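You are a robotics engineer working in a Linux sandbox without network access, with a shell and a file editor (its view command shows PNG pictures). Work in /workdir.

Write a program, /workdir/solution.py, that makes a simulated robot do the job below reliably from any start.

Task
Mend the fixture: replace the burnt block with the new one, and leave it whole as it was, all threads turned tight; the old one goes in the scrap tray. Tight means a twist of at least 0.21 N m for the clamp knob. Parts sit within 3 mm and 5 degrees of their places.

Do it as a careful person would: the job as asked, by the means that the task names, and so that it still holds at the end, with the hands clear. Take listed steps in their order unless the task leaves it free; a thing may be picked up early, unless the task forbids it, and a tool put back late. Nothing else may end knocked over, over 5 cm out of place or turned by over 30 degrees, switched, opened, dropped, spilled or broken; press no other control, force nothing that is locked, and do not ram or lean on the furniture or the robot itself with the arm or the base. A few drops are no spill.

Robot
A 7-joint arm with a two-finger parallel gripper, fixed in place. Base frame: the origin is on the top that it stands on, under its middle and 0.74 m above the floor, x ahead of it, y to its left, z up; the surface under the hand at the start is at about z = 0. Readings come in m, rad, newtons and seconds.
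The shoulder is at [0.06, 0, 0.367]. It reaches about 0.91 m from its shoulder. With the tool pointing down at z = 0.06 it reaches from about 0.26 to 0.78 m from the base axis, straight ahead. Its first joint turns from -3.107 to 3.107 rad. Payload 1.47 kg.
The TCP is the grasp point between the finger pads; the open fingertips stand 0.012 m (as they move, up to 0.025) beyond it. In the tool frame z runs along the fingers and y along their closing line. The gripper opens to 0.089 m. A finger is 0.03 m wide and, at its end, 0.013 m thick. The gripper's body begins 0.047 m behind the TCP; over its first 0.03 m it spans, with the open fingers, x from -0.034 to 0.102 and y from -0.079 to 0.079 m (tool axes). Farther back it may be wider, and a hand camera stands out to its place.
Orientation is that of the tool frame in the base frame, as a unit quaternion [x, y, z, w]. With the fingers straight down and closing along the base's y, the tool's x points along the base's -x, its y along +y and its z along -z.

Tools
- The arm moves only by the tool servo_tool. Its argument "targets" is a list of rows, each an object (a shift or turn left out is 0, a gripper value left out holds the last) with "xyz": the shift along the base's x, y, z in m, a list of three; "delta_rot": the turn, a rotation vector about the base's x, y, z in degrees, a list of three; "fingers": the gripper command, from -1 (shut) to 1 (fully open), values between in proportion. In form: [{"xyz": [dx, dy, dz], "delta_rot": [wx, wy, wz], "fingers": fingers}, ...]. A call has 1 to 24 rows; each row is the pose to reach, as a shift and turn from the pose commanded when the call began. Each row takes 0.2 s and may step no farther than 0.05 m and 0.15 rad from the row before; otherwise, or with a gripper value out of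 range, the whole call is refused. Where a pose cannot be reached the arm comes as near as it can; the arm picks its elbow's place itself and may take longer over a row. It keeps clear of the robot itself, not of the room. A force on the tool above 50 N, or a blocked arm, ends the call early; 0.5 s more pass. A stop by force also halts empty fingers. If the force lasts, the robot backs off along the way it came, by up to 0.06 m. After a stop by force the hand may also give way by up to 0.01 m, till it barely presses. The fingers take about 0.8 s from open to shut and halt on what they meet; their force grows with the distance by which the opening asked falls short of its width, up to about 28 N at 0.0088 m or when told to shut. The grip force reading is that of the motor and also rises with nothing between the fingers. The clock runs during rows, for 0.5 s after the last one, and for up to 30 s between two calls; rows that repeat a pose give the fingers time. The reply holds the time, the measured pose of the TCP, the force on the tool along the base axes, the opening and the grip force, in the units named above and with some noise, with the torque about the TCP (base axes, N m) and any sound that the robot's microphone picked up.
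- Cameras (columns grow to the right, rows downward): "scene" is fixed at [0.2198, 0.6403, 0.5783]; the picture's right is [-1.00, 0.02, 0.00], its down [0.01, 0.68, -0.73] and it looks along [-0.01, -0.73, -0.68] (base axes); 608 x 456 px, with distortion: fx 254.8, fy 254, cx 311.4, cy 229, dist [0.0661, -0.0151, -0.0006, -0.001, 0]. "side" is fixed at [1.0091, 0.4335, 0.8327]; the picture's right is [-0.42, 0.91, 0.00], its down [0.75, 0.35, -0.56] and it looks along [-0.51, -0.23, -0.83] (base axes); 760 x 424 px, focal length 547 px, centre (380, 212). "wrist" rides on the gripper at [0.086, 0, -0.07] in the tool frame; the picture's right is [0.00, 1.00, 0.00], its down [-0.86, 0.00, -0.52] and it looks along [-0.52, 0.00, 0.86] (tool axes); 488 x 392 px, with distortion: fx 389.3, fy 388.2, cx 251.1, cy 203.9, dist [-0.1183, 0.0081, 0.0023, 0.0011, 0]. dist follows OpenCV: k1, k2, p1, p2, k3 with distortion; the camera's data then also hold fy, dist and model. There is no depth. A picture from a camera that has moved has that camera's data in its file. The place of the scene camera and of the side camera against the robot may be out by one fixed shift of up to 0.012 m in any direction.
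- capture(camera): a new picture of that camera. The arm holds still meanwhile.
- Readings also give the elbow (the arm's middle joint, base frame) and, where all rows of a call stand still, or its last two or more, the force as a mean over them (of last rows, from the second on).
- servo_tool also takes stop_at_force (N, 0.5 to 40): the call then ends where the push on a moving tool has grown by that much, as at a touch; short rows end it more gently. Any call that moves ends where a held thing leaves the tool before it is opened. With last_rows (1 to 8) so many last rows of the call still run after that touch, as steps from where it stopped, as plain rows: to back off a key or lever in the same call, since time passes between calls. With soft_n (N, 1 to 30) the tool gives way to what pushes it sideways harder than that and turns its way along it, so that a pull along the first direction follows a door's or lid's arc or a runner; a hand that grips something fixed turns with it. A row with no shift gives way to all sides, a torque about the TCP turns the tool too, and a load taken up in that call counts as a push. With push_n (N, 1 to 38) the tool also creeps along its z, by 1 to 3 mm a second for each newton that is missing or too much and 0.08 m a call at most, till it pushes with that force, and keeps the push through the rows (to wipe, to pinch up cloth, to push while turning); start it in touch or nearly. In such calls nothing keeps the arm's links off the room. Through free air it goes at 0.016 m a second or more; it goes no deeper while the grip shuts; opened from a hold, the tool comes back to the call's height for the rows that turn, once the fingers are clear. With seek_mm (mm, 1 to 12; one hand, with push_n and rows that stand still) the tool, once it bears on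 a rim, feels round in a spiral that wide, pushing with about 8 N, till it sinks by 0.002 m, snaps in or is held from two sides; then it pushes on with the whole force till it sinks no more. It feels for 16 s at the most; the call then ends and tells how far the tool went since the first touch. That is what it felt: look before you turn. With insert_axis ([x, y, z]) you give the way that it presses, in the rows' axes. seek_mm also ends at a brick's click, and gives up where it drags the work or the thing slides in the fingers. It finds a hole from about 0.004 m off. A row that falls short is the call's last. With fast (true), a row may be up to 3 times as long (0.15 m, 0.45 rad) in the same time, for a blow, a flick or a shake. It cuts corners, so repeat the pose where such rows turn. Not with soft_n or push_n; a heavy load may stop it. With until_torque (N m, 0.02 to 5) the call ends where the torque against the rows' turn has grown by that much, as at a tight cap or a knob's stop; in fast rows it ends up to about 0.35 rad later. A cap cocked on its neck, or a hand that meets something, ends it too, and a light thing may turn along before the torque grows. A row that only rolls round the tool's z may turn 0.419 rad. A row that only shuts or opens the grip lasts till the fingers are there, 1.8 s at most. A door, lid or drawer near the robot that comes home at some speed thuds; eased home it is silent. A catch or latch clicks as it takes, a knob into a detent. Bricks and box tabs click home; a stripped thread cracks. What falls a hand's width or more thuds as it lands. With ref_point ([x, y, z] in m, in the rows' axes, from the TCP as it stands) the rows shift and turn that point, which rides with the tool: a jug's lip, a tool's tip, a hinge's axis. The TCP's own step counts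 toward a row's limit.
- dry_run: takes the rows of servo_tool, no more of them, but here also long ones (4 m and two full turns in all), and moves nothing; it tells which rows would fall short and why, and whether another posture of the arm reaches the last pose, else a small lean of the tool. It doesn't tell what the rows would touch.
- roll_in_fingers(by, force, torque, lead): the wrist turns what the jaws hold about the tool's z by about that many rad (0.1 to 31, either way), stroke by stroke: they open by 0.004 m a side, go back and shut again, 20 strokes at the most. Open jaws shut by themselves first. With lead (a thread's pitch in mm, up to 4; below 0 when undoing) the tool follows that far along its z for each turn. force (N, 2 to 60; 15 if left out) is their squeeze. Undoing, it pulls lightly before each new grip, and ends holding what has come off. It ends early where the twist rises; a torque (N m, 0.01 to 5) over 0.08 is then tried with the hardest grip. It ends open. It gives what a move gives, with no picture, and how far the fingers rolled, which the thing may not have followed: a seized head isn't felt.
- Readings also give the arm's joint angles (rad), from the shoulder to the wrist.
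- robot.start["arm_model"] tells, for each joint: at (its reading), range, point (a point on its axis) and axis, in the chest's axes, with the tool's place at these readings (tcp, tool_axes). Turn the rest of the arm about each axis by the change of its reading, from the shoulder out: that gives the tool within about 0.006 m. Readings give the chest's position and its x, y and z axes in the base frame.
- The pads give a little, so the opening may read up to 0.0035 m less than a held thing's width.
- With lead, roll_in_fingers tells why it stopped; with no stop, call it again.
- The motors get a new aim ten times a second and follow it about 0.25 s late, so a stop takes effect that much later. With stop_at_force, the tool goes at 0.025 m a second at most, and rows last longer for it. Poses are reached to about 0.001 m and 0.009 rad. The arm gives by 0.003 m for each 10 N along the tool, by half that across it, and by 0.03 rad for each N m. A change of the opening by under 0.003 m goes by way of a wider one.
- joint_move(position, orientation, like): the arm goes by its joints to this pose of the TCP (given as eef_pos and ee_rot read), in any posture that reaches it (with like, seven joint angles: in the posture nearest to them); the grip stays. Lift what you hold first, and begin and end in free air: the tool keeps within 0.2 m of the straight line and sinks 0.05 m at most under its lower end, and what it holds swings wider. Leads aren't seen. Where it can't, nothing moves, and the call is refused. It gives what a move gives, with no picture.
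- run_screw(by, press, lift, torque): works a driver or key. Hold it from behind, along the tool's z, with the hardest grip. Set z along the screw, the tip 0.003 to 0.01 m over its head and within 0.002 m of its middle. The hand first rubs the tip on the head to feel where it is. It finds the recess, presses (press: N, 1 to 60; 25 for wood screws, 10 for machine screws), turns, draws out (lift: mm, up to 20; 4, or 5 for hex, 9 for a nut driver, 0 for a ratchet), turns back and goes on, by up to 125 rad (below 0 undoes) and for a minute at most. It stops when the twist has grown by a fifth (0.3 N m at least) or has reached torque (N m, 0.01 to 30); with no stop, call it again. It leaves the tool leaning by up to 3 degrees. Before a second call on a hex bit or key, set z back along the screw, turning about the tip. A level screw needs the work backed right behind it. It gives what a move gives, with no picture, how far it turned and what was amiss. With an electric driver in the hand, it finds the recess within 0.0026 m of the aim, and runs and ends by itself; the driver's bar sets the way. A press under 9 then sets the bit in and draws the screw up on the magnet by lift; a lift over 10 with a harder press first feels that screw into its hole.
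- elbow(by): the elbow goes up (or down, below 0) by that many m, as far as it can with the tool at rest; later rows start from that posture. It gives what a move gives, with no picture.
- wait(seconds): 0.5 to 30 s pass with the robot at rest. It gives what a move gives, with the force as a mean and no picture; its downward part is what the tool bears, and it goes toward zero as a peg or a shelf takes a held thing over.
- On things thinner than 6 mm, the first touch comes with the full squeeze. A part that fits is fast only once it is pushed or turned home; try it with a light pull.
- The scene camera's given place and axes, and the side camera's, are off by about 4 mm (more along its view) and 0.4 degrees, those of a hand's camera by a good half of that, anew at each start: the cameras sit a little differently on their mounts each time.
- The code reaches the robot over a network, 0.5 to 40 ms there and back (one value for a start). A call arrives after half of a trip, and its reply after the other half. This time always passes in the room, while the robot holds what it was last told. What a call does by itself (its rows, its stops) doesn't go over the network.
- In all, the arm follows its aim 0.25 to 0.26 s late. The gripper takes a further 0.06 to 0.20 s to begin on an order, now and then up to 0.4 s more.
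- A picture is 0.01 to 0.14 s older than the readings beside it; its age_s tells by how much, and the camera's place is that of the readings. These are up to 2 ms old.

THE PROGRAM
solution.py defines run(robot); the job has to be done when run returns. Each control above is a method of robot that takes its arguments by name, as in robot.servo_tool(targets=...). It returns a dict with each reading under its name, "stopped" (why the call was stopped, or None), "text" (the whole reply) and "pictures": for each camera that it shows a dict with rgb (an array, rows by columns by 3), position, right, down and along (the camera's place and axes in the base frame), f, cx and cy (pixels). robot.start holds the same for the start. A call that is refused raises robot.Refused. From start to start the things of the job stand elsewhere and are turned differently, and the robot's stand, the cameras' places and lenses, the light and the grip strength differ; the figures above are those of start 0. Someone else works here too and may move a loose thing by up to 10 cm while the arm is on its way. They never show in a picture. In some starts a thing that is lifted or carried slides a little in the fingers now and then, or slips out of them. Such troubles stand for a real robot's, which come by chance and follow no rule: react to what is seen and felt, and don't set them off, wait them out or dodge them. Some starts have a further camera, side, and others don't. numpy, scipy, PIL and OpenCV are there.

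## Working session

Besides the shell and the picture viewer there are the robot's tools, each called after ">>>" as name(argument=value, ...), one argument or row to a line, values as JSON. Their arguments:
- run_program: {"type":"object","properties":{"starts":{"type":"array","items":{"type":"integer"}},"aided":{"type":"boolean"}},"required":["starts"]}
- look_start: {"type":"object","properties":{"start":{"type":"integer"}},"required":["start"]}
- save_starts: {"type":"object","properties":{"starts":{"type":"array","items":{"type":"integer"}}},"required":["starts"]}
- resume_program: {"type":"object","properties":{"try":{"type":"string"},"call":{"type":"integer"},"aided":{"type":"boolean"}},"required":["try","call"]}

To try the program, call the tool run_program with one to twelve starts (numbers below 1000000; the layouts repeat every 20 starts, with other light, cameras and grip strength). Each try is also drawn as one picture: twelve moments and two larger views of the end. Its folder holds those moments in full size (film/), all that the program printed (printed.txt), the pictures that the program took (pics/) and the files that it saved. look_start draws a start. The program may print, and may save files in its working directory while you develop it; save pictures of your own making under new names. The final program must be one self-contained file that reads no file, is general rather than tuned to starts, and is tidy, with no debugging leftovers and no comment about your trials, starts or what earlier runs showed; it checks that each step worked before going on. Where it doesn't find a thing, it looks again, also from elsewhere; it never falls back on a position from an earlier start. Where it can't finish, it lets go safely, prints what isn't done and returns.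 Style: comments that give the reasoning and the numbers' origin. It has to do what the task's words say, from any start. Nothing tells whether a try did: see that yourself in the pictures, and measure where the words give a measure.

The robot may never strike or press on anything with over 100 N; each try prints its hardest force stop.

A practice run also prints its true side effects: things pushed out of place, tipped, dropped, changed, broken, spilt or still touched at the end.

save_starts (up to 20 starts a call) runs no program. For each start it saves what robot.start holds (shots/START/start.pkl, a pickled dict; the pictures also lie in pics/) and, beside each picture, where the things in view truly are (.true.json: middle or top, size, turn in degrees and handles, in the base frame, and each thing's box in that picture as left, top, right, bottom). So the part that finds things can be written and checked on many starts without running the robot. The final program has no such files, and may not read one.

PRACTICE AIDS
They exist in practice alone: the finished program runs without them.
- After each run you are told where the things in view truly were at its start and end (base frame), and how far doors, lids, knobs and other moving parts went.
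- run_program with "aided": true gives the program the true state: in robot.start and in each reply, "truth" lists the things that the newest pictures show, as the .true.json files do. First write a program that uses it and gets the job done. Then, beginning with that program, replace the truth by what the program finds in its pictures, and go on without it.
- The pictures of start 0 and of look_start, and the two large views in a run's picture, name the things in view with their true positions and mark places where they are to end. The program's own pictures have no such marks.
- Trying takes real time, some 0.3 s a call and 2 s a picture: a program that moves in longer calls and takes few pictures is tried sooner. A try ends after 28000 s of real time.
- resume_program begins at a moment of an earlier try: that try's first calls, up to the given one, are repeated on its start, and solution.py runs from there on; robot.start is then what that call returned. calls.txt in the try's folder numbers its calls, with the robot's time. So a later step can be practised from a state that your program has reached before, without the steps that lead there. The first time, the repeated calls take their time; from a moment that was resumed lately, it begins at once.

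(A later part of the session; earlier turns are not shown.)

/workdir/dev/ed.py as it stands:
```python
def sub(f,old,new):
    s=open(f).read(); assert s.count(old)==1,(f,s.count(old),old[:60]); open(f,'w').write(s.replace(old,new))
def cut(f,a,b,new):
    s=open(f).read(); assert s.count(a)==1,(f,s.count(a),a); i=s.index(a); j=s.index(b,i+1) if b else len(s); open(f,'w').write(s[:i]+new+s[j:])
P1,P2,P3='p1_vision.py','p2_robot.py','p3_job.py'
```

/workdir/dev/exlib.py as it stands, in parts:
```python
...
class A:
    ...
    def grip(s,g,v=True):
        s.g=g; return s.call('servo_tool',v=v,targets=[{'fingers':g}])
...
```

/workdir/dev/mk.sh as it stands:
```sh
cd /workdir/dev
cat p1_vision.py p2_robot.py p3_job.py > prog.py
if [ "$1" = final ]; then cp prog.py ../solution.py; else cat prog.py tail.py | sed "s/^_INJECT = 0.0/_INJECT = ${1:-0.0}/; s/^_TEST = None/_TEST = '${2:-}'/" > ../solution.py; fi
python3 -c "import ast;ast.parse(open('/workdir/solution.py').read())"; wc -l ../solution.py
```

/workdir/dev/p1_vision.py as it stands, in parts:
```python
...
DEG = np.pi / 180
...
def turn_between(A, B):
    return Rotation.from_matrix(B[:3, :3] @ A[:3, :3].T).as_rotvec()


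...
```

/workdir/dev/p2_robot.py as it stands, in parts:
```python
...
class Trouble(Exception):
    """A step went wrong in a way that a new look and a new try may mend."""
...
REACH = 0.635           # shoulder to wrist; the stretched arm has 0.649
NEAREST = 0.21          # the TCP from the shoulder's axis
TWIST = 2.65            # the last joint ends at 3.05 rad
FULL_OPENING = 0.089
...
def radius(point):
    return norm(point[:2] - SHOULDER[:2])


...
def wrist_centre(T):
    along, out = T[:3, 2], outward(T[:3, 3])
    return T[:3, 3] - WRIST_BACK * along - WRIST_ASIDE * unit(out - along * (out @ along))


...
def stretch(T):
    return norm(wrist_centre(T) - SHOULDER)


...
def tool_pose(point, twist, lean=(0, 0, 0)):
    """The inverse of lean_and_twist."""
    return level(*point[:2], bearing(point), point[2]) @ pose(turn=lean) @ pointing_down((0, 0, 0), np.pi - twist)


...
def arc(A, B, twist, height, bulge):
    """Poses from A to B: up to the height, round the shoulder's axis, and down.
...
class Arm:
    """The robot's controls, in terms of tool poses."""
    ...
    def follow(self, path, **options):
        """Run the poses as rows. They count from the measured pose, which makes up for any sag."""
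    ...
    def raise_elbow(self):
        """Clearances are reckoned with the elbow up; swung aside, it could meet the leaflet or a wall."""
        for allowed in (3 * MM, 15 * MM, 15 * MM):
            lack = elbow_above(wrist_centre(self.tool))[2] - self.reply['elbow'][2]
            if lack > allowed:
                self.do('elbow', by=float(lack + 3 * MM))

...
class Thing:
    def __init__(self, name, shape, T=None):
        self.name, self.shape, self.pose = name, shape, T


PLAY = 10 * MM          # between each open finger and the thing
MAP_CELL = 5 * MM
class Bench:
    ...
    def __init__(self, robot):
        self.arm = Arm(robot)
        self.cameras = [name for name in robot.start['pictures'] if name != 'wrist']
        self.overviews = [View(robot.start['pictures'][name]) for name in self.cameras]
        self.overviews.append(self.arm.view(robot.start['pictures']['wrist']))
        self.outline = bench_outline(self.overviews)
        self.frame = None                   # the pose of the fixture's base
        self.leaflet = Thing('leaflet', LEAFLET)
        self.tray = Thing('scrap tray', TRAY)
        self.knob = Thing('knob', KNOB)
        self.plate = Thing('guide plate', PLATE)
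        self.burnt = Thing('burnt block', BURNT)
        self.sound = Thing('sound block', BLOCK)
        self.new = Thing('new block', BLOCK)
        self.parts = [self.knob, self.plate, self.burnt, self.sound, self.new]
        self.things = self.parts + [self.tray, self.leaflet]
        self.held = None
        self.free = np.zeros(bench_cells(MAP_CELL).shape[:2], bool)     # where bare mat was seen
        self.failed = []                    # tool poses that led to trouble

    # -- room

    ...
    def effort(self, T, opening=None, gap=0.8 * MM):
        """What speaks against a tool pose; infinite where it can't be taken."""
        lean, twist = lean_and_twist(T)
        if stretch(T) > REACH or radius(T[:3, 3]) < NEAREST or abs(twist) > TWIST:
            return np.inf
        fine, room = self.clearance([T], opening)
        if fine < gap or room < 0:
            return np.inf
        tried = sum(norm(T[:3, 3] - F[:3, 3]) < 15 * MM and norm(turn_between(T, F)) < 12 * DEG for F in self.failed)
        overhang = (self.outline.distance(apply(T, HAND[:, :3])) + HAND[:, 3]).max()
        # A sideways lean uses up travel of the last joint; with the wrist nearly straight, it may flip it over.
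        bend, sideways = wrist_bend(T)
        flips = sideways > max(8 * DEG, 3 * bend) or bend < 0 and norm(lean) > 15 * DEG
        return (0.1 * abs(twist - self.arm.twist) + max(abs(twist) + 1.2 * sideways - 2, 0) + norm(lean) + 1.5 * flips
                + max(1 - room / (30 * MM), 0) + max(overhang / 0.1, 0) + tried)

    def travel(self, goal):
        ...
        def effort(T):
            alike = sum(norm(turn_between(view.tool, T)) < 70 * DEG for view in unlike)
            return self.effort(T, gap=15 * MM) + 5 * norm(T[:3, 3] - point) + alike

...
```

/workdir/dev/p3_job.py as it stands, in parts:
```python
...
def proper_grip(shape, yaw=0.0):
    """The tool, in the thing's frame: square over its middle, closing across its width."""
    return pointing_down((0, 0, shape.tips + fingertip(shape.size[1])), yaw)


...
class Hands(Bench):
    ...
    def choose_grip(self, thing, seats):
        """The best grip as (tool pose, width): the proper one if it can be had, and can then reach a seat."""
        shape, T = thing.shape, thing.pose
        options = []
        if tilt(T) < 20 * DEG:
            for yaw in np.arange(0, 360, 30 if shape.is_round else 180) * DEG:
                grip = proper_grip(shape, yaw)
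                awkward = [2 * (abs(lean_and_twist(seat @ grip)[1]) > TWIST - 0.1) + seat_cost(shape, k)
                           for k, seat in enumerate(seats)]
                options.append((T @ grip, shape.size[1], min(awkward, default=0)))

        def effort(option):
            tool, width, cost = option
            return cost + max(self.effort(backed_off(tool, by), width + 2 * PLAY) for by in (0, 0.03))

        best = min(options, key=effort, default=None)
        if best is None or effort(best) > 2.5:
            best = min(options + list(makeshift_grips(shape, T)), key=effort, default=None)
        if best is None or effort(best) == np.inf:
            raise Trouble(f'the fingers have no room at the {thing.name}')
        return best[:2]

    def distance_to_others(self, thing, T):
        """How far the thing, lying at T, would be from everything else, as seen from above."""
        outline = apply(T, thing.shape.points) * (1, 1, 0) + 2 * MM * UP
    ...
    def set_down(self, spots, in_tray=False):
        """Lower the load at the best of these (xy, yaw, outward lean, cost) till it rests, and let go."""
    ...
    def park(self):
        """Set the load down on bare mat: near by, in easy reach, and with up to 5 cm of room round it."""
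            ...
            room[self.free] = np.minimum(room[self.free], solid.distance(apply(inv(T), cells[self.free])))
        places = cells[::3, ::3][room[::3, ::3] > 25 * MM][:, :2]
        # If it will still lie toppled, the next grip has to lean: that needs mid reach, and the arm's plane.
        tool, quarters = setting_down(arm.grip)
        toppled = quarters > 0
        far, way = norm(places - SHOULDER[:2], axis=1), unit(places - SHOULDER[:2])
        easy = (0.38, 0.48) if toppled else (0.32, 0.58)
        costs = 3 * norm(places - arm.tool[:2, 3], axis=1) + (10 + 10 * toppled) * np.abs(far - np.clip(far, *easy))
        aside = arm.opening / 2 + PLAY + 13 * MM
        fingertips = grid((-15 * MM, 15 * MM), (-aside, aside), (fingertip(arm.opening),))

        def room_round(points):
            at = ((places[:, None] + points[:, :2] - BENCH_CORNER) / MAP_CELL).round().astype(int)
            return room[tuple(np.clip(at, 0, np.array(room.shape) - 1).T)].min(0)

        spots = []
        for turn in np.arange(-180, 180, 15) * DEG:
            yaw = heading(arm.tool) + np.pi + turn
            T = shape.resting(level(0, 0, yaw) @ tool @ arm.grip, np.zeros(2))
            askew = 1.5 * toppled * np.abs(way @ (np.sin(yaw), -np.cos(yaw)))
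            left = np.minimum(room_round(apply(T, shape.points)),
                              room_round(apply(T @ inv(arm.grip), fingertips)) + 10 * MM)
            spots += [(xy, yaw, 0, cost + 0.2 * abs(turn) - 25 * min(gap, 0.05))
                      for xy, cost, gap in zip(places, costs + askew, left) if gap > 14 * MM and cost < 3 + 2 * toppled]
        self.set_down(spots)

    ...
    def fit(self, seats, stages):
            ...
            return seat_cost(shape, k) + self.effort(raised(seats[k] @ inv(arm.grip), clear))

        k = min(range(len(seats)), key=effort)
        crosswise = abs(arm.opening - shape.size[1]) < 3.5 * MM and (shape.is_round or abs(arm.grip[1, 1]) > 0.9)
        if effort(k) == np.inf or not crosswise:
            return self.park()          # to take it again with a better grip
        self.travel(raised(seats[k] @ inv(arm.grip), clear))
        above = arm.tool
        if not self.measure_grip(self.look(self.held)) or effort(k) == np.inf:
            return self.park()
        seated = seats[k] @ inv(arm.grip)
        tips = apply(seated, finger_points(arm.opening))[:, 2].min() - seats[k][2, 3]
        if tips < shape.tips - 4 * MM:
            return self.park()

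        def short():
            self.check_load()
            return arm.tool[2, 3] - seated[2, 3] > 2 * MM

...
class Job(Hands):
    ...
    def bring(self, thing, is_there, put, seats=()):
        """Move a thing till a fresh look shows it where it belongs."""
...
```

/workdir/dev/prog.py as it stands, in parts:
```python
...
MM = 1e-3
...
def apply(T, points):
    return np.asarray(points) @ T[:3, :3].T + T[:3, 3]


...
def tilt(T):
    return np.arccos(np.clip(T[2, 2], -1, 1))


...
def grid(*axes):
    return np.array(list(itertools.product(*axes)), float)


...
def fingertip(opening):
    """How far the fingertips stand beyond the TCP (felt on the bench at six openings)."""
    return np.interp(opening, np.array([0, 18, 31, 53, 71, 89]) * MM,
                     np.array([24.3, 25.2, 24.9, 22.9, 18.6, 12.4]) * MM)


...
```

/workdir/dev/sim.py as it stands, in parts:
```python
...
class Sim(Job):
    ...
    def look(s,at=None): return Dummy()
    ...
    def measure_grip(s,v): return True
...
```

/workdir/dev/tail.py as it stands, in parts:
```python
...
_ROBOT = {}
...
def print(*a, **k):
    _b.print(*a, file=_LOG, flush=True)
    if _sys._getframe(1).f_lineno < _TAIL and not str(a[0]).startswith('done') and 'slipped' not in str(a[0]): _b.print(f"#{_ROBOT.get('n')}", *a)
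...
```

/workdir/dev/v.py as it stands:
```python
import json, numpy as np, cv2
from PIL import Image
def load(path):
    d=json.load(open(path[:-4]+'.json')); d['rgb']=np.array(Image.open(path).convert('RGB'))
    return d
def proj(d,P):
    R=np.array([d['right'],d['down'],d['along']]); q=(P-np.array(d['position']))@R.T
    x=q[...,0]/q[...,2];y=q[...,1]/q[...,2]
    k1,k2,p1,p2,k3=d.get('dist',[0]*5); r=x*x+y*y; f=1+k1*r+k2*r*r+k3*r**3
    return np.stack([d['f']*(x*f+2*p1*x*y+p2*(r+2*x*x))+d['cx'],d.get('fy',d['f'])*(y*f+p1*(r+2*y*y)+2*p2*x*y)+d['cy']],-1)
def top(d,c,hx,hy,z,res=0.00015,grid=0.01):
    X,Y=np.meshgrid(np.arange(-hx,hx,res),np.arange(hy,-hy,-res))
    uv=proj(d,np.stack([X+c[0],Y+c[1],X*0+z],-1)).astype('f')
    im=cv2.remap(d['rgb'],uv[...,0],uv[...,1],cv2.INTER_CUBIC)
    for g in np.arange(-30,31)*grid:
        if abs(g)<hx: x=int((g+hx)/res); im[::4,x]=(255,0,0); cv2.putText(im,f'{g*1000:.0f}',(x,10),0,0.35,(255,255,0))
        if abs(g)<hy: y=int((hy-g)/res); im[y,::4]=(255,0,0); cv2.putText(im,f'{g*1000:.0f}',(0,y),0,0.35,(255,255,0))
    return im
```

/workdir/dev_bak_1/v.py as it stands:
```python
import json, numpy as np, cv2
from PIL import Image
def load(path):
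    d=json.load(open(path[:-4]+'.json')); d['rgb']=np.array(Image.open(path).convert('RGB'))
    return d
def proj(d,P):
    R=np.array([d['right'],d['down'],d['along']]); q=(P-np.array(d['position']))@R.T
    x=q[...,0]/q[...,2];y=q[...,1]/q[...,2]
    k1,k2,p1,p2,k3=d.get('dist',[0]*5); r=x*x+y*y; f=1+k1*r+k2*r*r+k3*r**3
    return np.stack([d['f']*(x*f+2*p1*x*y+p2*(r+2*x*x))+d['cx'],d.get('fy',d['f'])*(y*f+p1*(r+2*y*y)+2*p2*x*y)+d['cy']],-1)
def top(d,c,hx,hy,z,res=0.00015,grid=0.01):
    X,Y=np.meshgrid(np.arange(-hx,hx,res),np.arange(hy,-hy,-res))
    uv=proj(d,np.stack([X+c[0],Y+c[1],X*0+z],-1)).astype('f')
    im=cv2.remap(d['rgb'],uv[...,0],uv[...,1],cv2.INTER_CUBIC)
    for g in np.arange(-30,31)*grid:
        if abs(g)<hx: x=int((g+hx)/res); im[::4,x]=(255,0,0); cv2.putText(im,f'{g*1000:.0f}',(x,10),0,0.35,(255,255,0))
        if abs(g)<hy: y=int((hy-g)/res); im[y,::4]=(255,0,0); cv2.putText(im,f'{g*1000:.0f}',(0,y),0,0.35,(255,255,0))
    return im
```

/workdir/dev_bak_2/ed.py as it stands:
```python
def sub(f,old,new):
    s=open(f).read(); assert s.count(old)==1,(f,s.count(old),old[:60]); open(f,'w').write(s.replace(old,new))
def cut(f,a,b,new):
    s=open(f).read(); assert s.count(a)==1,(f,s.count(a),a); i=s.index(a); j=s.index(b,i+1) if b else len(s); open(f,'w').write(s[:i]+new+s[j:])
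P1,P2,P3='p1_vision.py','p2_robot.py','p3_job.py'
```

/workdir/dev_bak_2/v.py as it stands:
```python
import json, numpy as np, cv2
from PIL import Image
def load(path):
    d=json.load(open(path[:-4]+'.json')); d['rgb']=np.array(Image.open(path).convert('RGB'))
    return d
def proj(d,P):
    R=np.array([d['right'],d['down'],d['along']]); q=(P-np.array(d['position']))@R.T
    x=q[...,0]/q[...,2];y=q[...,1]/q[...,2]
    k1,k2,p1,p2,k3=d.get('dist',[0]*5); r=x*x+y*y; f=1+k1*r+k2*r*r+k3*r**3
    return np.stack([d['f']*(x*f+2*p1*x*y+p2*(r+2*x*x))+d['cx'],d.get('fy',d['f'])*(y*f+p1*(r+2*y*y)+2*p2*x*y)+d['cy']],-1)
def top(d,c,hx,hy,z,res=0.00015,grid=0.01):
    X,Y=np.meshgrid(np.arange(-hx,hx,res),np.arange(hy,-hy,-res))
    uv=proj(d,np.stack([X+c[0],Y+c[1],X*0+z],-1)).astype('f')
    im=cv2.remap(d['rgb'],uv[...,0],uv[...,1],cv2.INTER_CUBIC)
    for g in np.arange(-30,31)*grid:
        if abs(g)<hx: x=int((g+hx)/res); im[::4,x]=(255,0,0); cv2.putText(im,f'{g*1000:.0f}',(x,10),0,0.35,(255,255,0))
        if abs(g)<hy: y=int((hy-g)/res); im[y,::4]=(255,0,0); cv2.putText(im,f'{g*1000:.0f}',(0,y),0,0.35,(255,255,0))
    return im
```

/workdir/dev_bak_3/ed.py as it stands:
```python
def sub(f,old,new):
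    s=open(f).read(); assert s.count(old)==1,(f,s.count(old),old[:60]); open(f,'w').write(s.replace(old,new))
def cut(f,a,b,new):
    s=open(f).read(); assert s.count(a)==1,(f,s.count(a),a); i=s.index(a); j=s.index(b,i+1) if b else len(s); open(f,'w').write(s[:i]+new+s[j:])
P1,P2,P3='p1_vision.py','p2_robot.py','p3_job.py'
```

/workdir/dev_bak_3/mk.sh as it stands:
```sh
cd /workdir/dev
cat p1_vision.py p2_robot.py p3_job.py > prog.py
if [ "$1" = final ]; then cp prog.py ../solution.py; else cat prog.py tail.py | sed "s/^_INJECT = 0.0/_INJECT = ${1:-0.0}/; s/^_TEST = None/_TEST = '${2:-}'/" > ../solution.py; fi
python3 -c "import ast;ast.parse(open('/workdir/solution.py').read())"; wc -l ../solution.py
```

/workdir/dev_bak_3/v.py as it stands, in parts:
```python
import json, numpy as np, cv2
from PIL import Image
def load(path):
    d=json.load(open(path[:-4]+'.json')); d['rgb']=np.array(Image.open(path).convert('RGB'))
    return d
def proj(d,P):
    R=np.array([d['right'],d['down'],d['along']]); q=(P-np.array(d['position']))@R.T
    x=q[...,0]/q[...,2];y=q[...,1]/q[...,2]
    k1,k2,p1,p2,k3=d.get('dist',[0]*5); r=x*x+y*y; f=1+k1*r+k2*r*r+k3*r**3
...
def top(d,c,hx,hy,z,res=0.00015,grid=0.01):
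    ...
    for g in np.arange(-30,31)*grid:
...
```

```bash
cd /workdir/dev; export OMP_NUM_THREADS=1 OPENBLAS_NUM_THREADS=1; time python3 sim.py move 0 8 15 55 10 50 12 52 13 53 | cut -c1-260
```

```text
8 starts [(('knob off', 0), 64), (('plate off', 1), 64), (('scrap', 1), 64), (('knob', 1), 59), (('plate', 1), 50), (('new', 1), 48), (('new', 2), 13), (('plate', 2), 9), (('new', 'FAIL'), 3), (('plate', 'FAIL'), 2)]
(55, 0, 'plate', False) move[409, 305]t0d1 pick56/0 down[405, 325]t0 pick56/0 down[405, 324]t0 pick56/0 down[404, 326]t0 pick56/0 down[405, 326]t0
(55, 4, 'plate', False) move[401, 322]t0d20 pick56/0 down[404, 326]t0 pick56/0 down[404, 324]t0 pick56/0 down[405, 326]t0 pick56/0 down[404, 324]t0
(10, 2, 'new', False) move[247, 15]t0d103 !the fingers have no room at the ne !the fingers have no room at the ne !the fingers have no room at the ne !the fingers have no room at the ne !the fingers have no room at the ne !the fingers have no room at the ne !t
(10, 3, 'new', False) move[249, 7]t0d102 !the fingers have no room at the ne !the fingers have no room at the ne !the fingers have no room at the ne !the fingers have no room at the ne !the fingers have no room at the ne !the fingers have no room at the ne !th
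(50, 2, 'new', False) move[214, 30]t0d95 !the fingers have no room at the ne !the fingers have no room at the ne !the fingers have no room at the ne !the fingers have no room at the ne !the fingers have no room at the ne !the fingers have no room at the ne !th
real	5m2.243s
user	9m29.126s
sys	0m1.565s
```

```bash
cd /workdir/dev; cat p1_vision.py p2_robot.py > ../solution.py; cat >> ../solution.py <<'EOF'

def run(robot):
    arm = Arm(robot)
    arm.follow(arc(arm.tool, tool_pose(np.array([0.36, 0.0, 0.12]), 0), arm.twist, 0.35, 0))
    arm.raise_elbow()
    first = True
    for twist in (0, 1.57, 2.5):
        for lean, side in ((0, 0), (8, 0), (15, 0), (25, 0), (35, 0), (18, 18)):
            res = []
            for far in (0.22, 0.20, 0.18, 0.16, 0.14):
                T = tool_pose(np.array([0.06 + far, 0, 0.03]), twist, (side * DEG, lean * DEG, 0))
                A = tool_pose(np.array([0.36, 0, 0.06]), twist, (side * DEG, lean * DEG, 0))
                rows = [{'xyz': (P[:3, 3] - arm.tool[:3, 3]).tolist(), 'delta_rot': (turn_between(arm.tool, P) / DEG).tolist()} for P in (A, T)]
                r = robot.dry_run(targets=rows)
                bad = 'short' in r['text'] and 'no row' not in r['text'].lower()
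                res.append(f"{far}:{radius(wrist_centre(T)):.3f}/{stretch(T):.3f}:" + r['text'][:150].replace('\n', ' ') if first or (bad and not res[-1:] == ['x'] and all(len(a) < 30 for a in res)) else f"{far}:{'X' if bad else 'ok'}")
                first = False
            print(twist, lean, side, res)
EOF
```

```text
(no output)
```

>>> run_program(
  starts=[10],
)

```text
start 10: the program ran to its end; ended at 14 s after 93 calls; force stops 0; side effects: none; picture: runs/030_start10/film.png
truly, at the start (base frame, m): block middle [0.409, 0.197, 0.026], turned 45.0 degrees; block middle [0.282, 0.056, 0.01], turned -119.0 degrees; guide plate middle [0.445, 0.233, 0.036], turned 45.0 degrees; clamp knob middle [0.445, 0.233, 0.057], turned 45.0 degrees; burnt block middle [0.482, 0.27, 0.026], turned 45.0 degrees; scrap top [0.67, 0.339, 0.004], turned 72.0 degrees; fixture leaflet middle [0.351, 0.521, 0.133], turned 63.0 degrees; exchange stand middle [0.2, 0.144, 0.005], turned 22.0 degrees
truly, at the end (base frame, m): block middle [0.409, 0.197, 0.026], turned 45.0 degrees; block middle [0.282, 0.056, 0.01], turned -119.0 degrees; guide plate middle [0.445, 0.233, 0.036], turned 45.0 degrees; clamp knob middle [0.445, 0.233, 0.057], turned 45.0 degrees; burnt block middle [0.482, 0.27, 0.026], turned 45.0 degrees; scrap top [0.67, 0.339, 0.004], turned 72.0 degrees; exchange stand middle [0.2, 0.144, 0.005], turned 22.0 degrees
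0 0 0 ['0.22:0.144/0.170:every row is in reach', '0.2:ok', '0.18:ok', '0.16:ok', '0.14:ok']
0 8 0 ['0.22:ok', '0.2:ok', '0.18:ok', '0.16:ok', '0.14:ok']
0 15 0 ['0.22:ok', '0.2:ok', '0.18:ok', '0.16:ok', '0.14:ok']
0 25 0 ['0.22:ok', '0.2:ok', '0.18:ok', '0.16:ok', '0.14:ok']
0 35 0 ['0.22:ok', '0.2:ok', '0.18:ok', '0.16:ok', '0.14:ok']
0 18 18 ['0.22:ok', '0.2:ok', '0.18:ok', '0.16:ok', '0.14:ok']
1.57 0 0 ['0.22:ok', '0.2:ok', '0.18:ok', '0.16:ok', "0.14:0.064/0.110:would fall short: row 2 (row 2: the arm would meet the robot's body; short by 0.022 m and 0.0 rad; no clear posture reaches the last pose from here; i"]
1.57 8 0 ['0.22:ok', '0.2:ok', '0.18:ok', '0.16:ok', "0.14:0.099/0.129:would fall short: row 2 (row 2: the arm would meet the robot's body; short by 0.029 m and 0.0 rad; no clear posture reaches the last pose from here; i"]
1.57 15 0 ['0.22:ok', '0.2:ok', '0.18:ok', '0.16:ok', "0.14:0.131/0.152:would fall short: row 2 (row 2: the arm would meet the robot's body; short by 0.006 m and 0.0 rad; no clear posture reaches the last pose from here; i"]
1.57 25 0 ['0.22:ok', '0.2:ok', '0.18:ok', '0.16:ok', '0.14:ok']
1.57 35 0 ['0.22:ok', '0.2:ok', '0.18:ok', '0.16:ok', '0.14:ok']
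1.57 18 18 ['0.22:ok', '0.2:ok', '0.18:ok', '0.16:ok', '0.14:ok']
2.5 0 0 ['0.22:ok', '0.2:ok', '0.18:ok', "0.16:0.084/0.123:would fall short: row 2 (row 2: the arm would meet the robot's body; short by 0.008 m and 0.0 rad; no clear posture reaches the last pose from here; i", '0.14:X']
2.5 8 0 ['0.22:ok', '0.2:ok', '0.18:ok', '0.16:ok', "0.14:0.099/0.129:would fall short: row 2 (row 2: the arm would meet the robot's body; short by 0.029 m and 0.0 rad; no clear posture reaches the last pose from here; i"]
2.5 15 0 ['0.22:ok', '0.2:ok', '0.18:ok', '0.16:ok', '0.14:ok']
2.5 25 0 ['0.22:ok', '0.2:ok', '0.18:ok', '0.16:ok', '0.14:ok']
2.5 35 0 ['0.22:ok', '0.2:ok', '0.18:ok', '0.16:ok', '0.14:ok']
2.5 18 18 ['0.22:ok', '0.2:ok', '0.18:ok', '0.16:ok', "0.14:0.165/0.189:would fall short: row 2 (row 2: the arm would meet the robot's body; short by 0.004 m and 0.0 rad; no clear posture reaches the last pose from here; i"]
```

```bash
cd /workdir/dev; cat > /tmp/e3.py <<'EOF'
import sys; sys.path.insert(0,'.')
from ed import *
sub(P2,"""NEAREST = 0.21          # the TCP from the shoulder's axis
""","""NEAREST = 0.21          # the TCP from the shoulder's axis, in easy reach
SQUEEZE = 0.055         # so much nearer it still gets, low over the bench and with the arm folded up
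""")
sub(P2,"""        if stretch(T) > REACH or radius(T[:3, 3]) < NEAREST or abs(twist) > TWIST:
            return np.inf
""","""        folded = max(NEAREST - radius(T[:3, 3]), 0) / SQUEEZE
        if stretch(T) > REACH or folded > (T[2, 3] < 0.1) or abs(twist) > TWIST:
            return np.inf
""")
sub(P2,"""                + max(1 - room / (30 * MM), 0) + max(overhang / 0.1, 0) + tried)
""","""                + max(1 - room / (30 * MM), 0) + max(overhang / 0.1, 0) + 1.5 * folded + tried)
""")
sub(P2,"""        self.failed = []                    # tool poses that led to trouble
""","""        self.failed = []                    # tool poses that led to trouble
        self.cramped = []                   # (thing, xy) where a thing could be had only with a makeshift grip
""")
sub(P3,"""        if best is None or effort(best) == np.inf:
            raise Trouble(f'the fingers have no room at the {thing.name}')
        return best[:2]
""","""        if best is None or effort(best) == np.inf:
            raise Trouble(f'the fingers have no room at the {thing.name}')
        if tilt(T) < 20 * DEG and not any(best is option for option in options):
            self.cramped.append((thing, T[:2, 3]))
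        return best[:2]
""")
sub(P3,"""        aside = arm.opening / 2 + PLAY + 13 * MM
        fingertips = grid((-15 * MM, 15 * MM), (-aside, aside), (fingertip(arm.opening),))

        def room_round(points):
""","""        costs += sum(2 * (norm(places - xy, axis=1) < 0.06) for thing, xy in self.cramped if thing is self.held)

        def fingertips(width):
            aside = width / 2 + PLAY + 13 * MM
            return grid((-15 * MM, 15 * MM), (-aside, aside), (fingertip(width),))

        # The fingers need room both to let it go, and to come for it again with the proper grip.
        fingers = np.vstack([apply(inv(arm.grip), fingertips(arm.opening)),
                             apply(proper_grip(shape), fingertips(shape.size[1]))][:2 - (toppled or shape.is_round)])

        def room_round(points):
""")
sub(P3,"""            left = np.minimum(room_round(apply(T, shape.points)),
                              room_round(apply(T @ inv(arm.grip), fingertips)) + 10 * MM)
""","""            left = np.minimum(room_round(apply(T, shape.points)), room_round(apply(T, fingers)) + 10 * MM)
""")
sub(P3,"""        fingers = np.vstack([apply(inv(arm.grip), fingertips(arm.opening)),
                             apply(proper_grip(shape), fingertips(shape.size[1]))][:2 - (toppled or shape.is_round)])
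""","""        fingers = apply(inv(arm.grip), fingertips(arm.opening))
        if not toppled and not shape.is_round:
            fingers = np.vstack([fingers, apply(proper_grip(shape), fingertips(shape.size[1]))])
""")
EOF
python3 /tmp/e3.py; cd ..; bash dev/mk.sh; cd dev;  export OMP_NUM_THREADS=1 OPENBLAS_NUM_THREADS=1; time python3 sim.py move 0 8 55 10 50 15 | cut -c1-260
```

```text
1803 ../solution.py
4 starts [(('knob off', 0), 32), (('plate off', 1), 32), (('scrap', 1), 32), (('knob', 1), 32), (('new', 1), 27), (('plate', 1), 24), (('plate', 2), 8), (('new', 2), 5)]
real	2m2.719s
user	3m57.912s
sys	0m0.870s
```

```bash
cd /workdir/dev; cat > /tmp/e4.py <<'EOF'
import sys; sys.path.insert(0,'.')
from ed import *
sub(P2,"""        if stretch(T) > REACH or folded > (T[2, 3] < 0.1) or abs(twist) > TWIST:
""","""        if stretch(T) > REACH or abs(twist) > TWIST or folded > (1 if T[2, 3] < 0.1 else 0):
""")
sub(P2,"""        self.name, self.shape, self.pose = name, shape, T
""","""        self.name, self.shape, self.pose = name, shape, T
        self.cramped = []       # places (xy) where it could be had only with a makeshift grip
        self.doubted = False    # whether the last look at it in the fingers told nothing
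""")
sub(P2,"""        self.cramped = []                   # (thing, xy) where a thing could be had only with a makeshift grip
""","")
sub(P3,"self.cramped.append((thing, T[:2, 3]))","thing.cramped.append(T[:2, 3])")
sub(P3,"for thing, xy in self.cramped if thing is self.held)","for xy in self.held.cramped)")
sub(P3,"""        if not self.measure_grip(self.look(self.held)) or effort(k) == np.inf:
            return self.park()
""","""        # If a fresh grip can't be made out either, the picture is at fault; the way down is felt in any case.
        self.held.doubted = not self.measure_grip(self.look(self.held)) and not self.held.doubted
        if self.held.doubted or effort(k) == np.inf:
            return self.park()
""")
EOF
python3 /tmp/e4.py; cat >> tail.py <<'EOF'
if _TEST == 'near':
    _pocket = Job.put_in_pocket
    def _pocket2(self, block, x):
        if block is self.new:
            for far, ang in ((0.185, 0.1), (0.168, -0.15), (0.16, 0.3)):
                xy = np.array([0.06 + far * np.cos(ang), far * np.sin(ang)]); yaw = _ROBOT['rng'].uniform(0, 6.28)
                try:
                    self.bring(block, lambda T: norm(T[:2, 3] - xy) < 0.008, lambda: self.set_down([(xy, yaw + k * np.pi / 2, -l * DEG, l / 10) for k in range(4) for l in (0, 8)]) , ())
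                    _b.print('placed', far)
                except Stuck: _b.print('not placed', far)
                if self.held: self.park()
        _pocket(self, block, x)
    Job.put_in_pocket = _pocket2
    _steps = Job.steps
    Job.steps = lambda self: _steps(self)[:5]
EOF
cd ..; bash dev/mk.sh 0.0 near
```

```text
1821 ../solution.py
```

>>> run_program(
  starts=[10,15],
  aided=true,
)

```text
start 10: the program ran to its end; ended at 537 s after 276 calls; force stops 0; side effects: none; picture: runs/031_start10/film.png
truly, at the start (base frame, m): block middle [0.409, 0.197, 0.026], turned 45.0 degrees; block middle [0.282, 0.056, 0.01], turned -119.0 degrees; guide plate middle [0.445, 0.233, 0.036], turned 45.0 degrees; clamp knob middle [0.445, 0.233, 0.057], turned 45.0 degrees; burnt block middle [0.482, 0.27, 0.026], turned 45.0 degrees; scrap top [0.67, 0.339, 0.004], turned 72.0 degrees; fixture leaflet middle [0.351, 0.521, 0.133], turned 63.0 degrees; exchange stand middle [0.2, 0.144, 0.005], turned 22.0 degrees
truly, at the end (base frame, m): block middle [0.409, 0.197, 0.026], turned 45.0 degrees; block middle [0.219, 0.044, 0.01], turned 166.0 degrees; guide plate middle [0.42, 0.039, 0.006], turned 45.0 degrees; clamp knob middle [0.556, 0.173, 0.015], turned 0.0 degrees; burnt block middle [0.669, 0.337, 0.014], turned 72.0 degrees; scrap top [0.67, 0.339, 0.004], turned 72.0 degrees; exchange stand middle [0.2, 0.144, 0.005], turned 22.0 degrees
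id not get to [0.324 0.314 0.37 ]: it fell short; trying again
#217 the hand did not get to [0.324 0.314 0.37 ]: it fell short; trying again
#219 the hand did not get to [0.324 0.314 0.37 ]: it fell short; trying again
#221 the hand did not get to [0.324 0.314 0.37 ]: it fell short; trying again
#223 the hand did not get to [0.324 0.314 0.37 ]: it fell short; trying again
#225 the hand did not get to [0.324 0.314 0.37 ]: it fell short; trying again
#227 the hand did not get to [0.324 0.314 0.37 ]: it fell short; trying again
#229 the hand did not get to [0.324 0.314 0.37 ]: it fell short; trying again
#231 the hand did not get to [0.324 0.314 0.37 ]: it fell short; trying again
#233 the hand did not get to [0.324 0.314 0.37 ]: it fell short; trying again
#235 the hand did not get to [0.324 0.314 0.37 ]: it fell short; trying again
#237 the hand did not get to [0.324 0.314 0.37 ]: it fell short; trying again
#239 the hand did not get to [0.324 0.314 0.37 ]: it fell short; trying again
#241 the hand did not get to [0.324 0.314 0.37 ]: it fell short; trying again
#243 the hand did not get to [0.324 0.314 0.37 ]: it fell short; trying again
not placed 0.16
#245 the hand did not get to [0.324 0.314 0.37 ]: it fell short; trying again
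#247 the hand did not get to [0.324 0.314 0.37 ]: it fell short; trying again
#249 the hand did not get to [0.324 0.314 0.37 ]: it fell short; trying again
#251 the hand did not get to [0.324 0.314 0.37 ]: it fell short; trying again
#253 the hand did not get to [0.324 0.314 0.37 ]: it fell short; trying again
#255 the hand did not get to [0.324 0.314 0.37 ]: it fell short; trying again
#257 the hand did not get to [0.324 0.314 0.37 ]: it fell short; trying again
#259 the hand did not get to [0.324 0.314 0.37 ]: it fell short; trying again
#261 the hand did not get to [0.324 0.314 0.37 ]: it fell short; trying again
#263 the hand did not get to [0.324 0.314 0.37 ]: it fell short; trying again
#265 the hand did not get to [0.324 0.314 0.37 ]: it fell short; trying again
#267 the hand did not get to [0.324 0.314 0.37 ]: it fell short; trying again
#269 the hand did not get to [0.324 0.314 0.37 ]: it fell short; trying again
#271 the hand did not get to [0.324 0.314 0.37 ]: it fell short; trying again
#273 the hand did not get to [0.324 0.314 0.37 ]: it fell short; trying again
#275 the hand did not get to [0.324 0.314 0.37 ]: it fell short; trying again
#275 Stopped: it kept going wrong. Not done: fit the new block.
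cpu 61 calls 276

start 15: the program ran to its end; ended at 545 s after 341 calls; force stops 0; side effects: none; picture: runs/031_start15/film.png
truly, at the start (base frame, m): block middle [0.409, 0.197, 0.026], turned 45.0 degrees; block middle [0.505, 0.058, 0.01], turned 44.0 degrees; guide plate middle [0.445, 0.233, 0.036], turned 45.0 degrees; clamp knob middle [0.445, 0.233, 0.057], turned 45.0 degrees; burnt block middle [0.482, 0.27, 0.026], turned 45.0 degrees; scrap top [0.653, 0.365, 0.004], turned 19.0 degrees; scrap tray middle [0.653, 0.365, 0.014], turned 19.0 degrees; fixture leaflet middle [0.326, 0.505, 0.133], turned 45.0 degrees; exchange stand middle [0.187, 0.206, 0.005], turned 48.0 degrees
truly, at the end (base frame, m): block middle [0.409, 0.197, 0.026], turned 45.0 degrees; block middle [0.244, 0.019, 0.01], turned -35.0 degrees; guide plate middle [0.464, 0.399, 0.006], turned 45.0 degrees; clamp knob middle [0.361, 0.31, 0.015], turned 31.0 degrees; burnt block middle [0.654, 0.367, 0.014], turned 19.0 degrees; scrap top [0.653, 0.365, 0.004], turned 19.0 degrees; exchange stand middle [0.187, 0.206, 0.005], turned 48.0 degrees
in
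#253 the hand did not get to [0.308 0.065 0.3  ]: it fell short; trying again
#256 the hand did not get to [0.323 0.027 0.3  ]: it fell short; trying again
#259 the hand did not get to [0.267 0.094 0.466]: it fell short; trying again
#262 the hand did not get to [0.293 0.024 0.47 ]: it fell short; trying again
#265 the hand did not get to [ 0.316 -0.014  0.3  ]: it fell short; trying again
#269 the hand did not get to [0.286 0.111 0.35 ]: it fell short; trying again
#272 the hand did not get to [0.326 0.078 0.35 ]: it fell short; trying again
#275 the hand did not get to [0.345 0.029 0.35 ]: it fell short; trying again
#278 the hand did not get to [ 0.33  -0.099  0.45 ]: it fell short; trying again
#281 the hand did not get to [ 0.377 -0.041  0.45 ]: it fell short; trying again
#284 the hand did not get to [0.27  0.021 0.363]: it fell short; trying again
#287 the hand did not get to [ 0.337 -0.023  0.35 ]: it fell short; trying again
not placed 0.16
#291 the hand did not get to [0.234 0.12  0.35 ]: stopped in row 1: the arm was blocked (arm near the robot's body); the commanded pose is now the measured one; trying again
#294 the hand did not get to [ 0.304 -0.063  0.35 ]: it fell short; trying again
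#298 the hand did not get to [0.229 0.164 0.45 ]: stopped in row 1: the arm was blocked (arm near the robot's body); the commanded pose is now the measured one; trying again
#302 the hand did not get to [0.304 0.152 0.45 ]: it fell short; trying again
#305 the hand did not get to [0.362 0.104 0.45 ]: it fell short; trying again
#308 the hand did not get to [0.389 0.034 0.45 ]: it fell short; trying again
#311 the hand did not get to [ 0.29  -0.045  0.3  ]: it fell short; trying again
#314 the hand did not get to [0.277 0.091 0.3  ]: it fell short; trying again
#317 the hand did not get to [0.308 0.065 0.3  ]: it fell short; trying again
#320 the hand did not get to [0.323 0.027 0.3  ]: it fell short; trying again
#323 the hand did not get to [0.267 0.094 0.466]: it fell short; trying again
#326 the hand did not get to [0.293 0.024 0.47 ]: it fell short; trying again
#329 the hand did not get to [ 0.316 -0.014  0.3  ]: it fell short; trying again
#333 the hand did not get to [0.286 0.111 0.35 ]: it fell short; trying again
#337 the hand did not get to [-0.132 -0.093  0.263]: it fell short; trying again
#340 the hand did not get to [0.326 0.078 0.35 ]: it fell short; trying again
#340 Stopped: it kept going wrong. Not done: fit the new block.
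cpu 52 calls 341
```

```bash
cd /workdir; for s in 10 15; do echo == $s; awk '/done: scrap/{f=1} f' runs/031_start$s/log.txt | grep -v "like \|settled\|width" | cut -c1-230 | head -62; done
```

```text
== 10
done: scrap the burnt block
   #106 at [0.2894, 0.0523, 0.1106] [0.143, -0.215, 0.112, 3.072, 0.093, 0.283, -1.573] lack 0.003
 #107 recognise1 new block 0.88 [281.6, 56.6, -0.0] yaw 61.0 tilt 0.0 ERR [-0.4, 0.6, -0.0] dyaw 0.0 truetilt 0
   #109 at [0.2817, 0.0567, 0.055] [0.257, 0.154, -0.044, 3.049, -0.119, -0.063, -0.733] lack -0.001
 #110 close_on new block [282.0, 56.5, -0.0] yaw 60.9 tilt 0.0 ERR [-0.0, 0.5, -0.0] dyaw -0.1 truetilt 0 lean [-0.  0.  0.] twist -0.81 w 0.030
   #115 at [0.2429, 0.0171, 0.0478] [-0.859, 0.271, 0.506, 2.943, -1.826, 0.138, 1.302] lack 0.01
 #117 grip new block True [ 0.5 -0.  32.2] pitch 0.2 ERR [0.6, 0.3, -1.4] dyaw -0.3 truetilt 0
 #119 let_go new block [244.1, 18.2, -1.0] yaw 8.9 tilt 0.2
the hand did not get to [0.322 0.026 0.299]: it fell short; trying again
the hand did not get to [0.308 0.064 0.299]: it fell short; trying again
the hand did not get to [ 0.316 -0.014  0.299]: it fell short; trying again
the hand did not get to [0.277 0.09  0.299]: it fell short; trying again
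the hand did not get to [0.344 0.028 0.349]: it fell short; trying again
the hand did not get to [0.326 0.077 0.349]: it fell short; trying again
the hand did not get to [0.286 0.11  0.349]: it fell short; trying again
the hand did not get to [ 0.302 -0.035  0.299]: it fell short; trying again
the hand did not get to [0.27  0.021 0.362]: it fell short; trying again
the hand did not get to [ 0.336 -0.023  0.349]: it fell short; trying again
the hand did not get to [0.234 0.119 0.349]: it fell short; trying again
the hand did not get to [ 0.29  -0.046  0.299]: it fell short; trying again
the hand did not get to [0.362 0.103 0.449]: it fell short; trying again
the hand did not get to [0.389 0.033 0.449]: it fell short; trying again
the hand did not get to [0.304 0.151 0.449]: it fell short; trying again
the hand did not get to [ 0.326 -0.04   0.349]: it fell short; trying again
the hand did not get to [0.23  0.163 0.449]: stopped in row 2: the arm was blocked (arm near the robot's body); the commanded pose is now the measured one; trying again
the hand did not get to [0.322 0.026 0.299]: it fell short; trying again
the hand did not get to [0.293 0.023 0.469]: it fell short; trying again
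the hand did not get to [0.308 0.064 0.299]: it fell short; trying again
the hand did not get to [ 0.316 -0.014  0.299]: it fell short; trying again
the hand did not get to [0.266 0.093 0.465]: it fell short; trying again
the hand did not get to [0.277 0.09  0.299]: it fell short; trying again
the hand did not get to [0.344 0.028 0.349]: it fell short; trying again
the hand did not get to [0.326 0.077 0.349]: it fell short; trying again
the hand did not get to [0.286 0.11  0.349]: it fell short; trying again
the hand did not get to [0.27  0.021 0.362]: it fell short; trying again
the hand did not get to [ 0.377 -0.042  0.449]: it fell short; trying again
the hand did not get to [ 0.336 -0.023  0.349]: it fell short; trying again
the hand did not get to [ 0.303 -0.064  0.349]: it fell short; trying again
the hand did not get to [ 0.363 -0.065  0.449]: it fell short; trying again
   #188 at [0.2967, -0.004, 0.2592] [-0.101, -0.812, 0.084, 2.894, 0.073, 1.058, 0.344] lack -0.002
 #189 recognise1 new block 0.99 [240.9, 19.5, -4.9] yaw 9.1 tilt 0.0 ERR [-3.1, 1.5, -4.9] dyaw 0.1 truetilt 0
   #190 at [0.2632, 0.0715, 0.254] [0.419, -0.927, -0.084, 2.96, -0.077, 1.105, -0.752] lack -0.002
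 #191 recognise1 new block 0.69 [243.6, 31.6, 25.0] yaw 5.9 tilt 89.2 ERR [0.7, 3.7, 15.2] dyaw -3.1 truetilt 0
 #191 recognise2 new block 0.96 [243.0, 17.7, 0.0] yaw 8.7 tilt 0.0 ERR [-1.0, -0.3, 0.0] dyaw -0.3 truetilt 0
   #193 at [0.2436, 0.018, 0.0573] [1.206, -0.977, -1.874, 3.042, -1.808, 0.948, 0.935] lack 0.138
 #196 close_on new block [243.6, 17.8, -0.0] yaw 9.1 tilt 0.0 ERR [-0.4, -0.2, -0.0] dyaw 0.1 truetilt 0 lean [ 0.  0. -0.] twist -0.06 w 0.030
   #207 at [0.2141, 0.0476, 0.0508] [2.297, -0.206, -2.402, 3.046, -1.204, 0.213, 1.396] lack 0.008
 #209 grip new block True [-9.2  0.  41.6] pitch 32.2 ERR [-5.9, 1.4, -10.8] dyaw -3.8 truetilt 8
 #211 let_go new block [209.9, 46.7, 7.4] yaw -18.3 tilt 14.6
the hand did not get to [0.324 0.314 0.37 ]: it fell short; trying again
the hand did not get to [0.324 0.314 0.37 ]: it fell short; trying again
the hand did not get to [0.324 0.314 0.37 ]: it fell short; trying again
the hand did not get to [0.324 0.314 0.37 ]: it fell short; trying again
the hand did not get to [0.324 0.314 0.37 ]: it fell short; trying again
the hand did not get to [0.324 0.314 0.37 ]: it fell short; trying again
the hand did not get to [0.324 0.314 0.37 ]: it fell short; trying again
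the hand did not get to [0.324 0.314 0.37 ]: it fell short; trying again
the hand did not get to [0.324 0.314 0.37 ]: it fell short; trying again
the hand did not get to [0.324 0.314 0.37 ]: it fell short; trying again
the hand did not get to [0.324 0.314 0.37 ]: it fell short; trying again
the hand did not get to [0.324 0.314 0.37 ]: it fell short; trying again
the hand did not get to [0.324 0.314 0.37 ]: it fell short; trying again
== 15
done: scrap the burnt block
   #115 at [0.474, 0.0692, 0.1053] [0.232, 0.253, -0.047, 2.601, 0.098, 0.086, -0.063] lack 0.001
 #116 recognise1 new block 1.00 [504.7, 57.6, -0.0] yaw 43.8 tilt 0.0 ERR [-0.3, -0.4, -0.0] dyaw -0.2 truetilt 0
   #118 at [0.5045, 0.0574, 0.056] [0.068, 0.494, 0.051, 2.311, -0.059, 0.335, -0.602] lack 0.002
 #119 close_on new block [505.1, 57.8, -0.0] yaw 43.7 tilt 0.0 ERR [0.1, -0.2, -0.0] dyaw -0.3 truetilt 0 lean [-0.  0.  0.] twist -0.63 w 0.030
   #125 at [0.2429, 0.0176, 0.0465] [1.03, 0.281, -0.476, 2.934, 1.847, 0.127, -0.677] lack 0.008
 #127 grip new block True [-0.3 -0.1 32.3] pitch 0.3 ERR [-0.1, -0.3, -0.8] dyaw 0.6 truetilt 1
 #129 let_go new block [244.2, 18.8, -0.5] yaw -34.4 tilt 0.3
the hand did not get to [0.277 0.091 0.3  ]: it fell short; trying again
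the hand did not get to [0.308 0.065 0.3  ]: it fell short; trying again
the hand did not get to [0.323 0.027 0.3  ]: it fell short; trying again
the hand did not get to [ 0.316 -0.014  0.3  ]: it fell short; trying again
the hand did not get to [0.286 0.111 0.35 ]: it fell short; trying again
the hand did not get to [0.326 0.078 0.35 ]: it fell short; trying again
the hand did not get to [0.345 0.029 0.35 ]: it fell short; trying again
the hand did not get to [0.27  0.021 0.363]: it fell short; trying again
the hand did not get to [ 0.337 -0.023  0.35 ]: it fell short; trying again
the hand did not get to [0.234 0.12  0.35 ]: stopped in row 2: the arm was blocked (arm near the robot's body); the commanded pose is now the measured one; trying again
the hand did not get to [0.229 0.164 0.45 ]: stopped in row 4: the arm was blocked (arm near the robot's body); the commanded pose is now the measured one; trying again
the hand did not get to [0.304 0.152 0.45 ]: it fell short; trying again
the hand did not get to [0.362 0.104 0.45 ]: it fell short; trying again
the hand did not get to [0.389 0.034 0.45 ]: it fell short; trying again
the hand did not get to [ 0.29  -0.045  0.3  ]: it fell short; trying again
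the hand did not get to [0.277 0.091 0.3  ]: it fell short; trying again
the hand did not get to [0.308 0.065 0.3  ]: it fell short; trying again
the hand did not get to [0.323 0.027 0.3  ]: it fell short; trying again
the hand did not get to [0.267 0.094 0.466]: it fell short; trying again
the hand did not get to [0.293 0.024 0.47 ]: it fell short; trying again
the hand did not get to [ 0.316 -0.014  0.3  ]: it fell short; trying again
the hand did not get to [0.286 0.111 0.35 ]: it fell short; trying again
the hand did not get to [0.326 0.078 0.35 ]: it fell short; trying again
the hand did not get to [0.345 0.029 0.35 ]: it fell short; trying again
the hand did not get to [ 0.377 -0.041  0.45 ]: it fell short; trying again
the hand did not get to [0.27  0.021 0.363]: it fell short; trying again
the hand did not get to [ 0.337 -0.023  0.35 ]: it fell short; trying again
the hand did not get to [0.234 0.12  0.35 ]: stopped in row 2: the arm was blocked (arm near the robot's body); the commanded pose is now the measured one; trying again
the hand did not get to [ 0.304 -0.063  0.35 ]: it fell short; trying again
the hand did not get to [0.229 0.164 0.45 ]: stopped in row 2: the arm was blocked (arm near the robot's body); the commanded pose is now the measured one; trying again
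the hand did not get to [0.304 0.152 0.45 ]: it fell short; trying again
the hand did not get to [0.362 0.104 0.45 ]: it fell short; trying again
the hand did not get to [0.389 0.034 0.45 ]: it fell short; trying again
the hand did not get to [ 0.29  -0.045  0.3  ]: it fell short; trying again
the hand did not get to [0.277 0.091 0.3  ]: it fell short; trying again
the hand did not get to [0.308 0.065 0.3  ]: it fell short; trying again
the hand did not get to [0.323 0.027 0.3  ]: it fell short; trying again
the hand did not get to [0.267 0.094 0.466]: it fell short; trying again
the hand did not get to [0.293 0.024 0.47 ]: it fell short; trying again
the hand did not get to [ 0.316 -0.014  0.3  ]: it fell short; trying again
the hand did not get to [0.286 0.111 0.35 ]: it fell short; trying again
the hand did not get to [0.326 0.078 0.35 ]: it fell short; trying again
the hand did not get to [0.345 0.029 0.35 ]: it fell short; trying again
the hand did not get to [ 0.33  -0.099  0.45 ]: it fell short; trying again
the hand did not get to [ 0.377 -0.041  0.45 ]: it fell short; trying again
the hand did not get to [0.27  0.021 0.363]: it fell short; trying again
the hand did not get to [ 0.337 -0.023  0.35 ]: it fell short; trying again
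the hand did not get to [0.234 0.12  0.35 ]: stopped in row 1: the arm was blocked (arm near the robot's body); the commanded pose is now the measured one; trying again
the hand did not get to [ 0.304 -0.063  0.35 ]: it fell short; trying again
the hand did not get to [0.229 0.164 0.45 ]: stopped in row 1: the arm was blocked (arm near the robot's body); the commanded pose is now the measured one; trying again
the hand did not get to [0.304 0.152 0.45 ]: it fell short; trying again
the hand did not get to [0.362 0.104 0.45 ]: it fell short; trying again
the hand did not get to [0.389 0.034 0.45 ]: it fell short; trying again
the hand did not get to [ 0.29  -0.045  0.3  ]: it fell short; trying again
```

```bash
cd /workdir; python3 -c "
import pickle
s=pickle.load(open('shots/10/start.pkl','rb'))
for j in s['arm_model']['joints'] if isinstance(s['arm_model'],dict) and 'joints' in s['arm_model'] else [s['arm_model']]: print(j)"; awk '/let_go new block/{f=1} f' runs/031_start15/log.txt | grep "servo_tool" | cut -c1-330 | head -6; cat dev/p1_vision.py dev/p2_robot.py > solution.py; cat >> solution.py <<'EOF'

def run(robot):
    arm = Arm(robot) if 'wrist' in robot.start['pictures'] else None
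    p = robot.start
    print(p['eef_pos'], p['ee_rot'], p['joint angles'], p['elbow'], p['text'][:300])
EOF
sed -n 128,142p runs/031_start15/calls.txt
```

```text
{'at': [1.27112, -0.45693, 0.10402, 2.37417, 0.04887, 1.2226, -1.79385], 'range': [[-3.05433, 3.05433], [-2.02458, 2.05949], [-3.05433, 3.05433], [-0.05236, 3.15905], [-3.05433, 3.05433], [-1.65806, 3.10669], [-3.05433, 3.05433]], 'point': [[0.06, 0.0, 0.0], [0.06, 0.0, 0.0], [0.0218, -0.1235, 0.263], [0.0305, -0.0771, 0.286], [0.1038, 0.2634, 0.2419], [0.1038, 0.2634, 0.2419], [0.1206, 0.3376, 0.1449]], 'axis': [[0.0, 0.0, 1.0], [-0.9554, 0.2952, 0.0], [-0.1302, -0.4216, 0.8974], [-0.9778, 0.2046, -0.0458], [0.2078, 0.9167, -0.3412], [-0.9753, 0.2211, 0.0001], [0.0, 0.0001, -1.0]], 'slides': [False, False, False, False, False, False, False], 'tcp': [0.1206, 0.3376, -0.0049], 'tool_axes': [[-1.0, -0.0001, 0.0001], [-0.0001, 1.0, 0.0001], [0.0, 0.0001, -1.0]]}
   #130 t=366.0 servo_tool {} [0.2444, 0.0186, 0.0319] j7 -0.84 force: [-0.9, -0.8, 1.2] | mean force: [0.24, 0.16, 0.42] | wrist_torque: [0.01, -0.03, 0.02] | width: 0.0498 | grasp_force: 0.0
   #132 t=369.9 servo_tool {} [0.2453, 0.0181, 0.114] j7 -1.94 force: [-0.3, -0.2, 0.4] | wrist_torque: [-0.02, 0.0, 0.0] | width: 0.0498 | grasp_force: 0.1 | out of reach, approached as far as the arm can: row 3 (row 3: the arm would meet the robot's body; short by 0.024 m and 0.0 rad) | stopped in row 4: the arm was blocked (a
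   #133 t=370.8 servo_tool {} [0.2453, 0.0181, 0.1139] j7 -1.94 force: [-0.3, 0.4, 0.4] | mean force: [-0.22, 0.1, -0.13] | wrist_torque: [0.04, 0.03, 0.01] | width: 0.0599 | grasp_force: 0.1
   #134 t=371.6 servo_tool {} [0.2464, 0.0188, 0.1198] j7 -2.06 force: [-0.1, 0.4, 0.6] | wrist_torque: [-0.07, 0.0, 0.01] | width: 0.0599 | grasp_force: 0.1 | out of reach, approached as far as the arm can: row 1 (row 1: the arm would meet the robot's body; short by 0.023 m and 0.0 rad)
   #136 t=373.8 servo_tool {} [0.2476, 0.0245, 0.1206] j7 -2.17 force: [-0.1, -0.4, -0.2] | wrist_torque: [0.0, -0.01, 0.02] | width: 0.0599 | grasp_force: 0.1 | out of reach, approached as far as the arm can: row 1 (row 1: the arm would meet the robot's body; short by 0.025 m and 0.0 rad)
   #138 t=375.6 servo_tool {} [0.249, 0.0275, 0.1223] j7 -2.24 force: [0.5, 0.5, 0.1] | wrist_torque: [0.0, -0.01, -0.01] | width: 0.0599 | grasp_force: 0.1 | out of reach, approached as far as the arm can: row 1 (row 1: the arm would meet the robot's body; short by 0.027 m and 0.0 rad)
128 363.3 s servo_tool
129 364.9 s servo_tool
130 366.0 s servo_tool
131 368.7 s servo_tool
132 369.9 s servo_tool
133 370.8 s servo_tool
134 371.6 s servo_tool
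135 372.9 s servo_tool
136 373.8 s servo_tool
137 374.9 s servo_tool
138 375.6 s servo_tool
139 376.4 s servo_tool
140 377.3 s servo_tool
141 378.0 s servo_tool
142 378.9 s servo_tool
```

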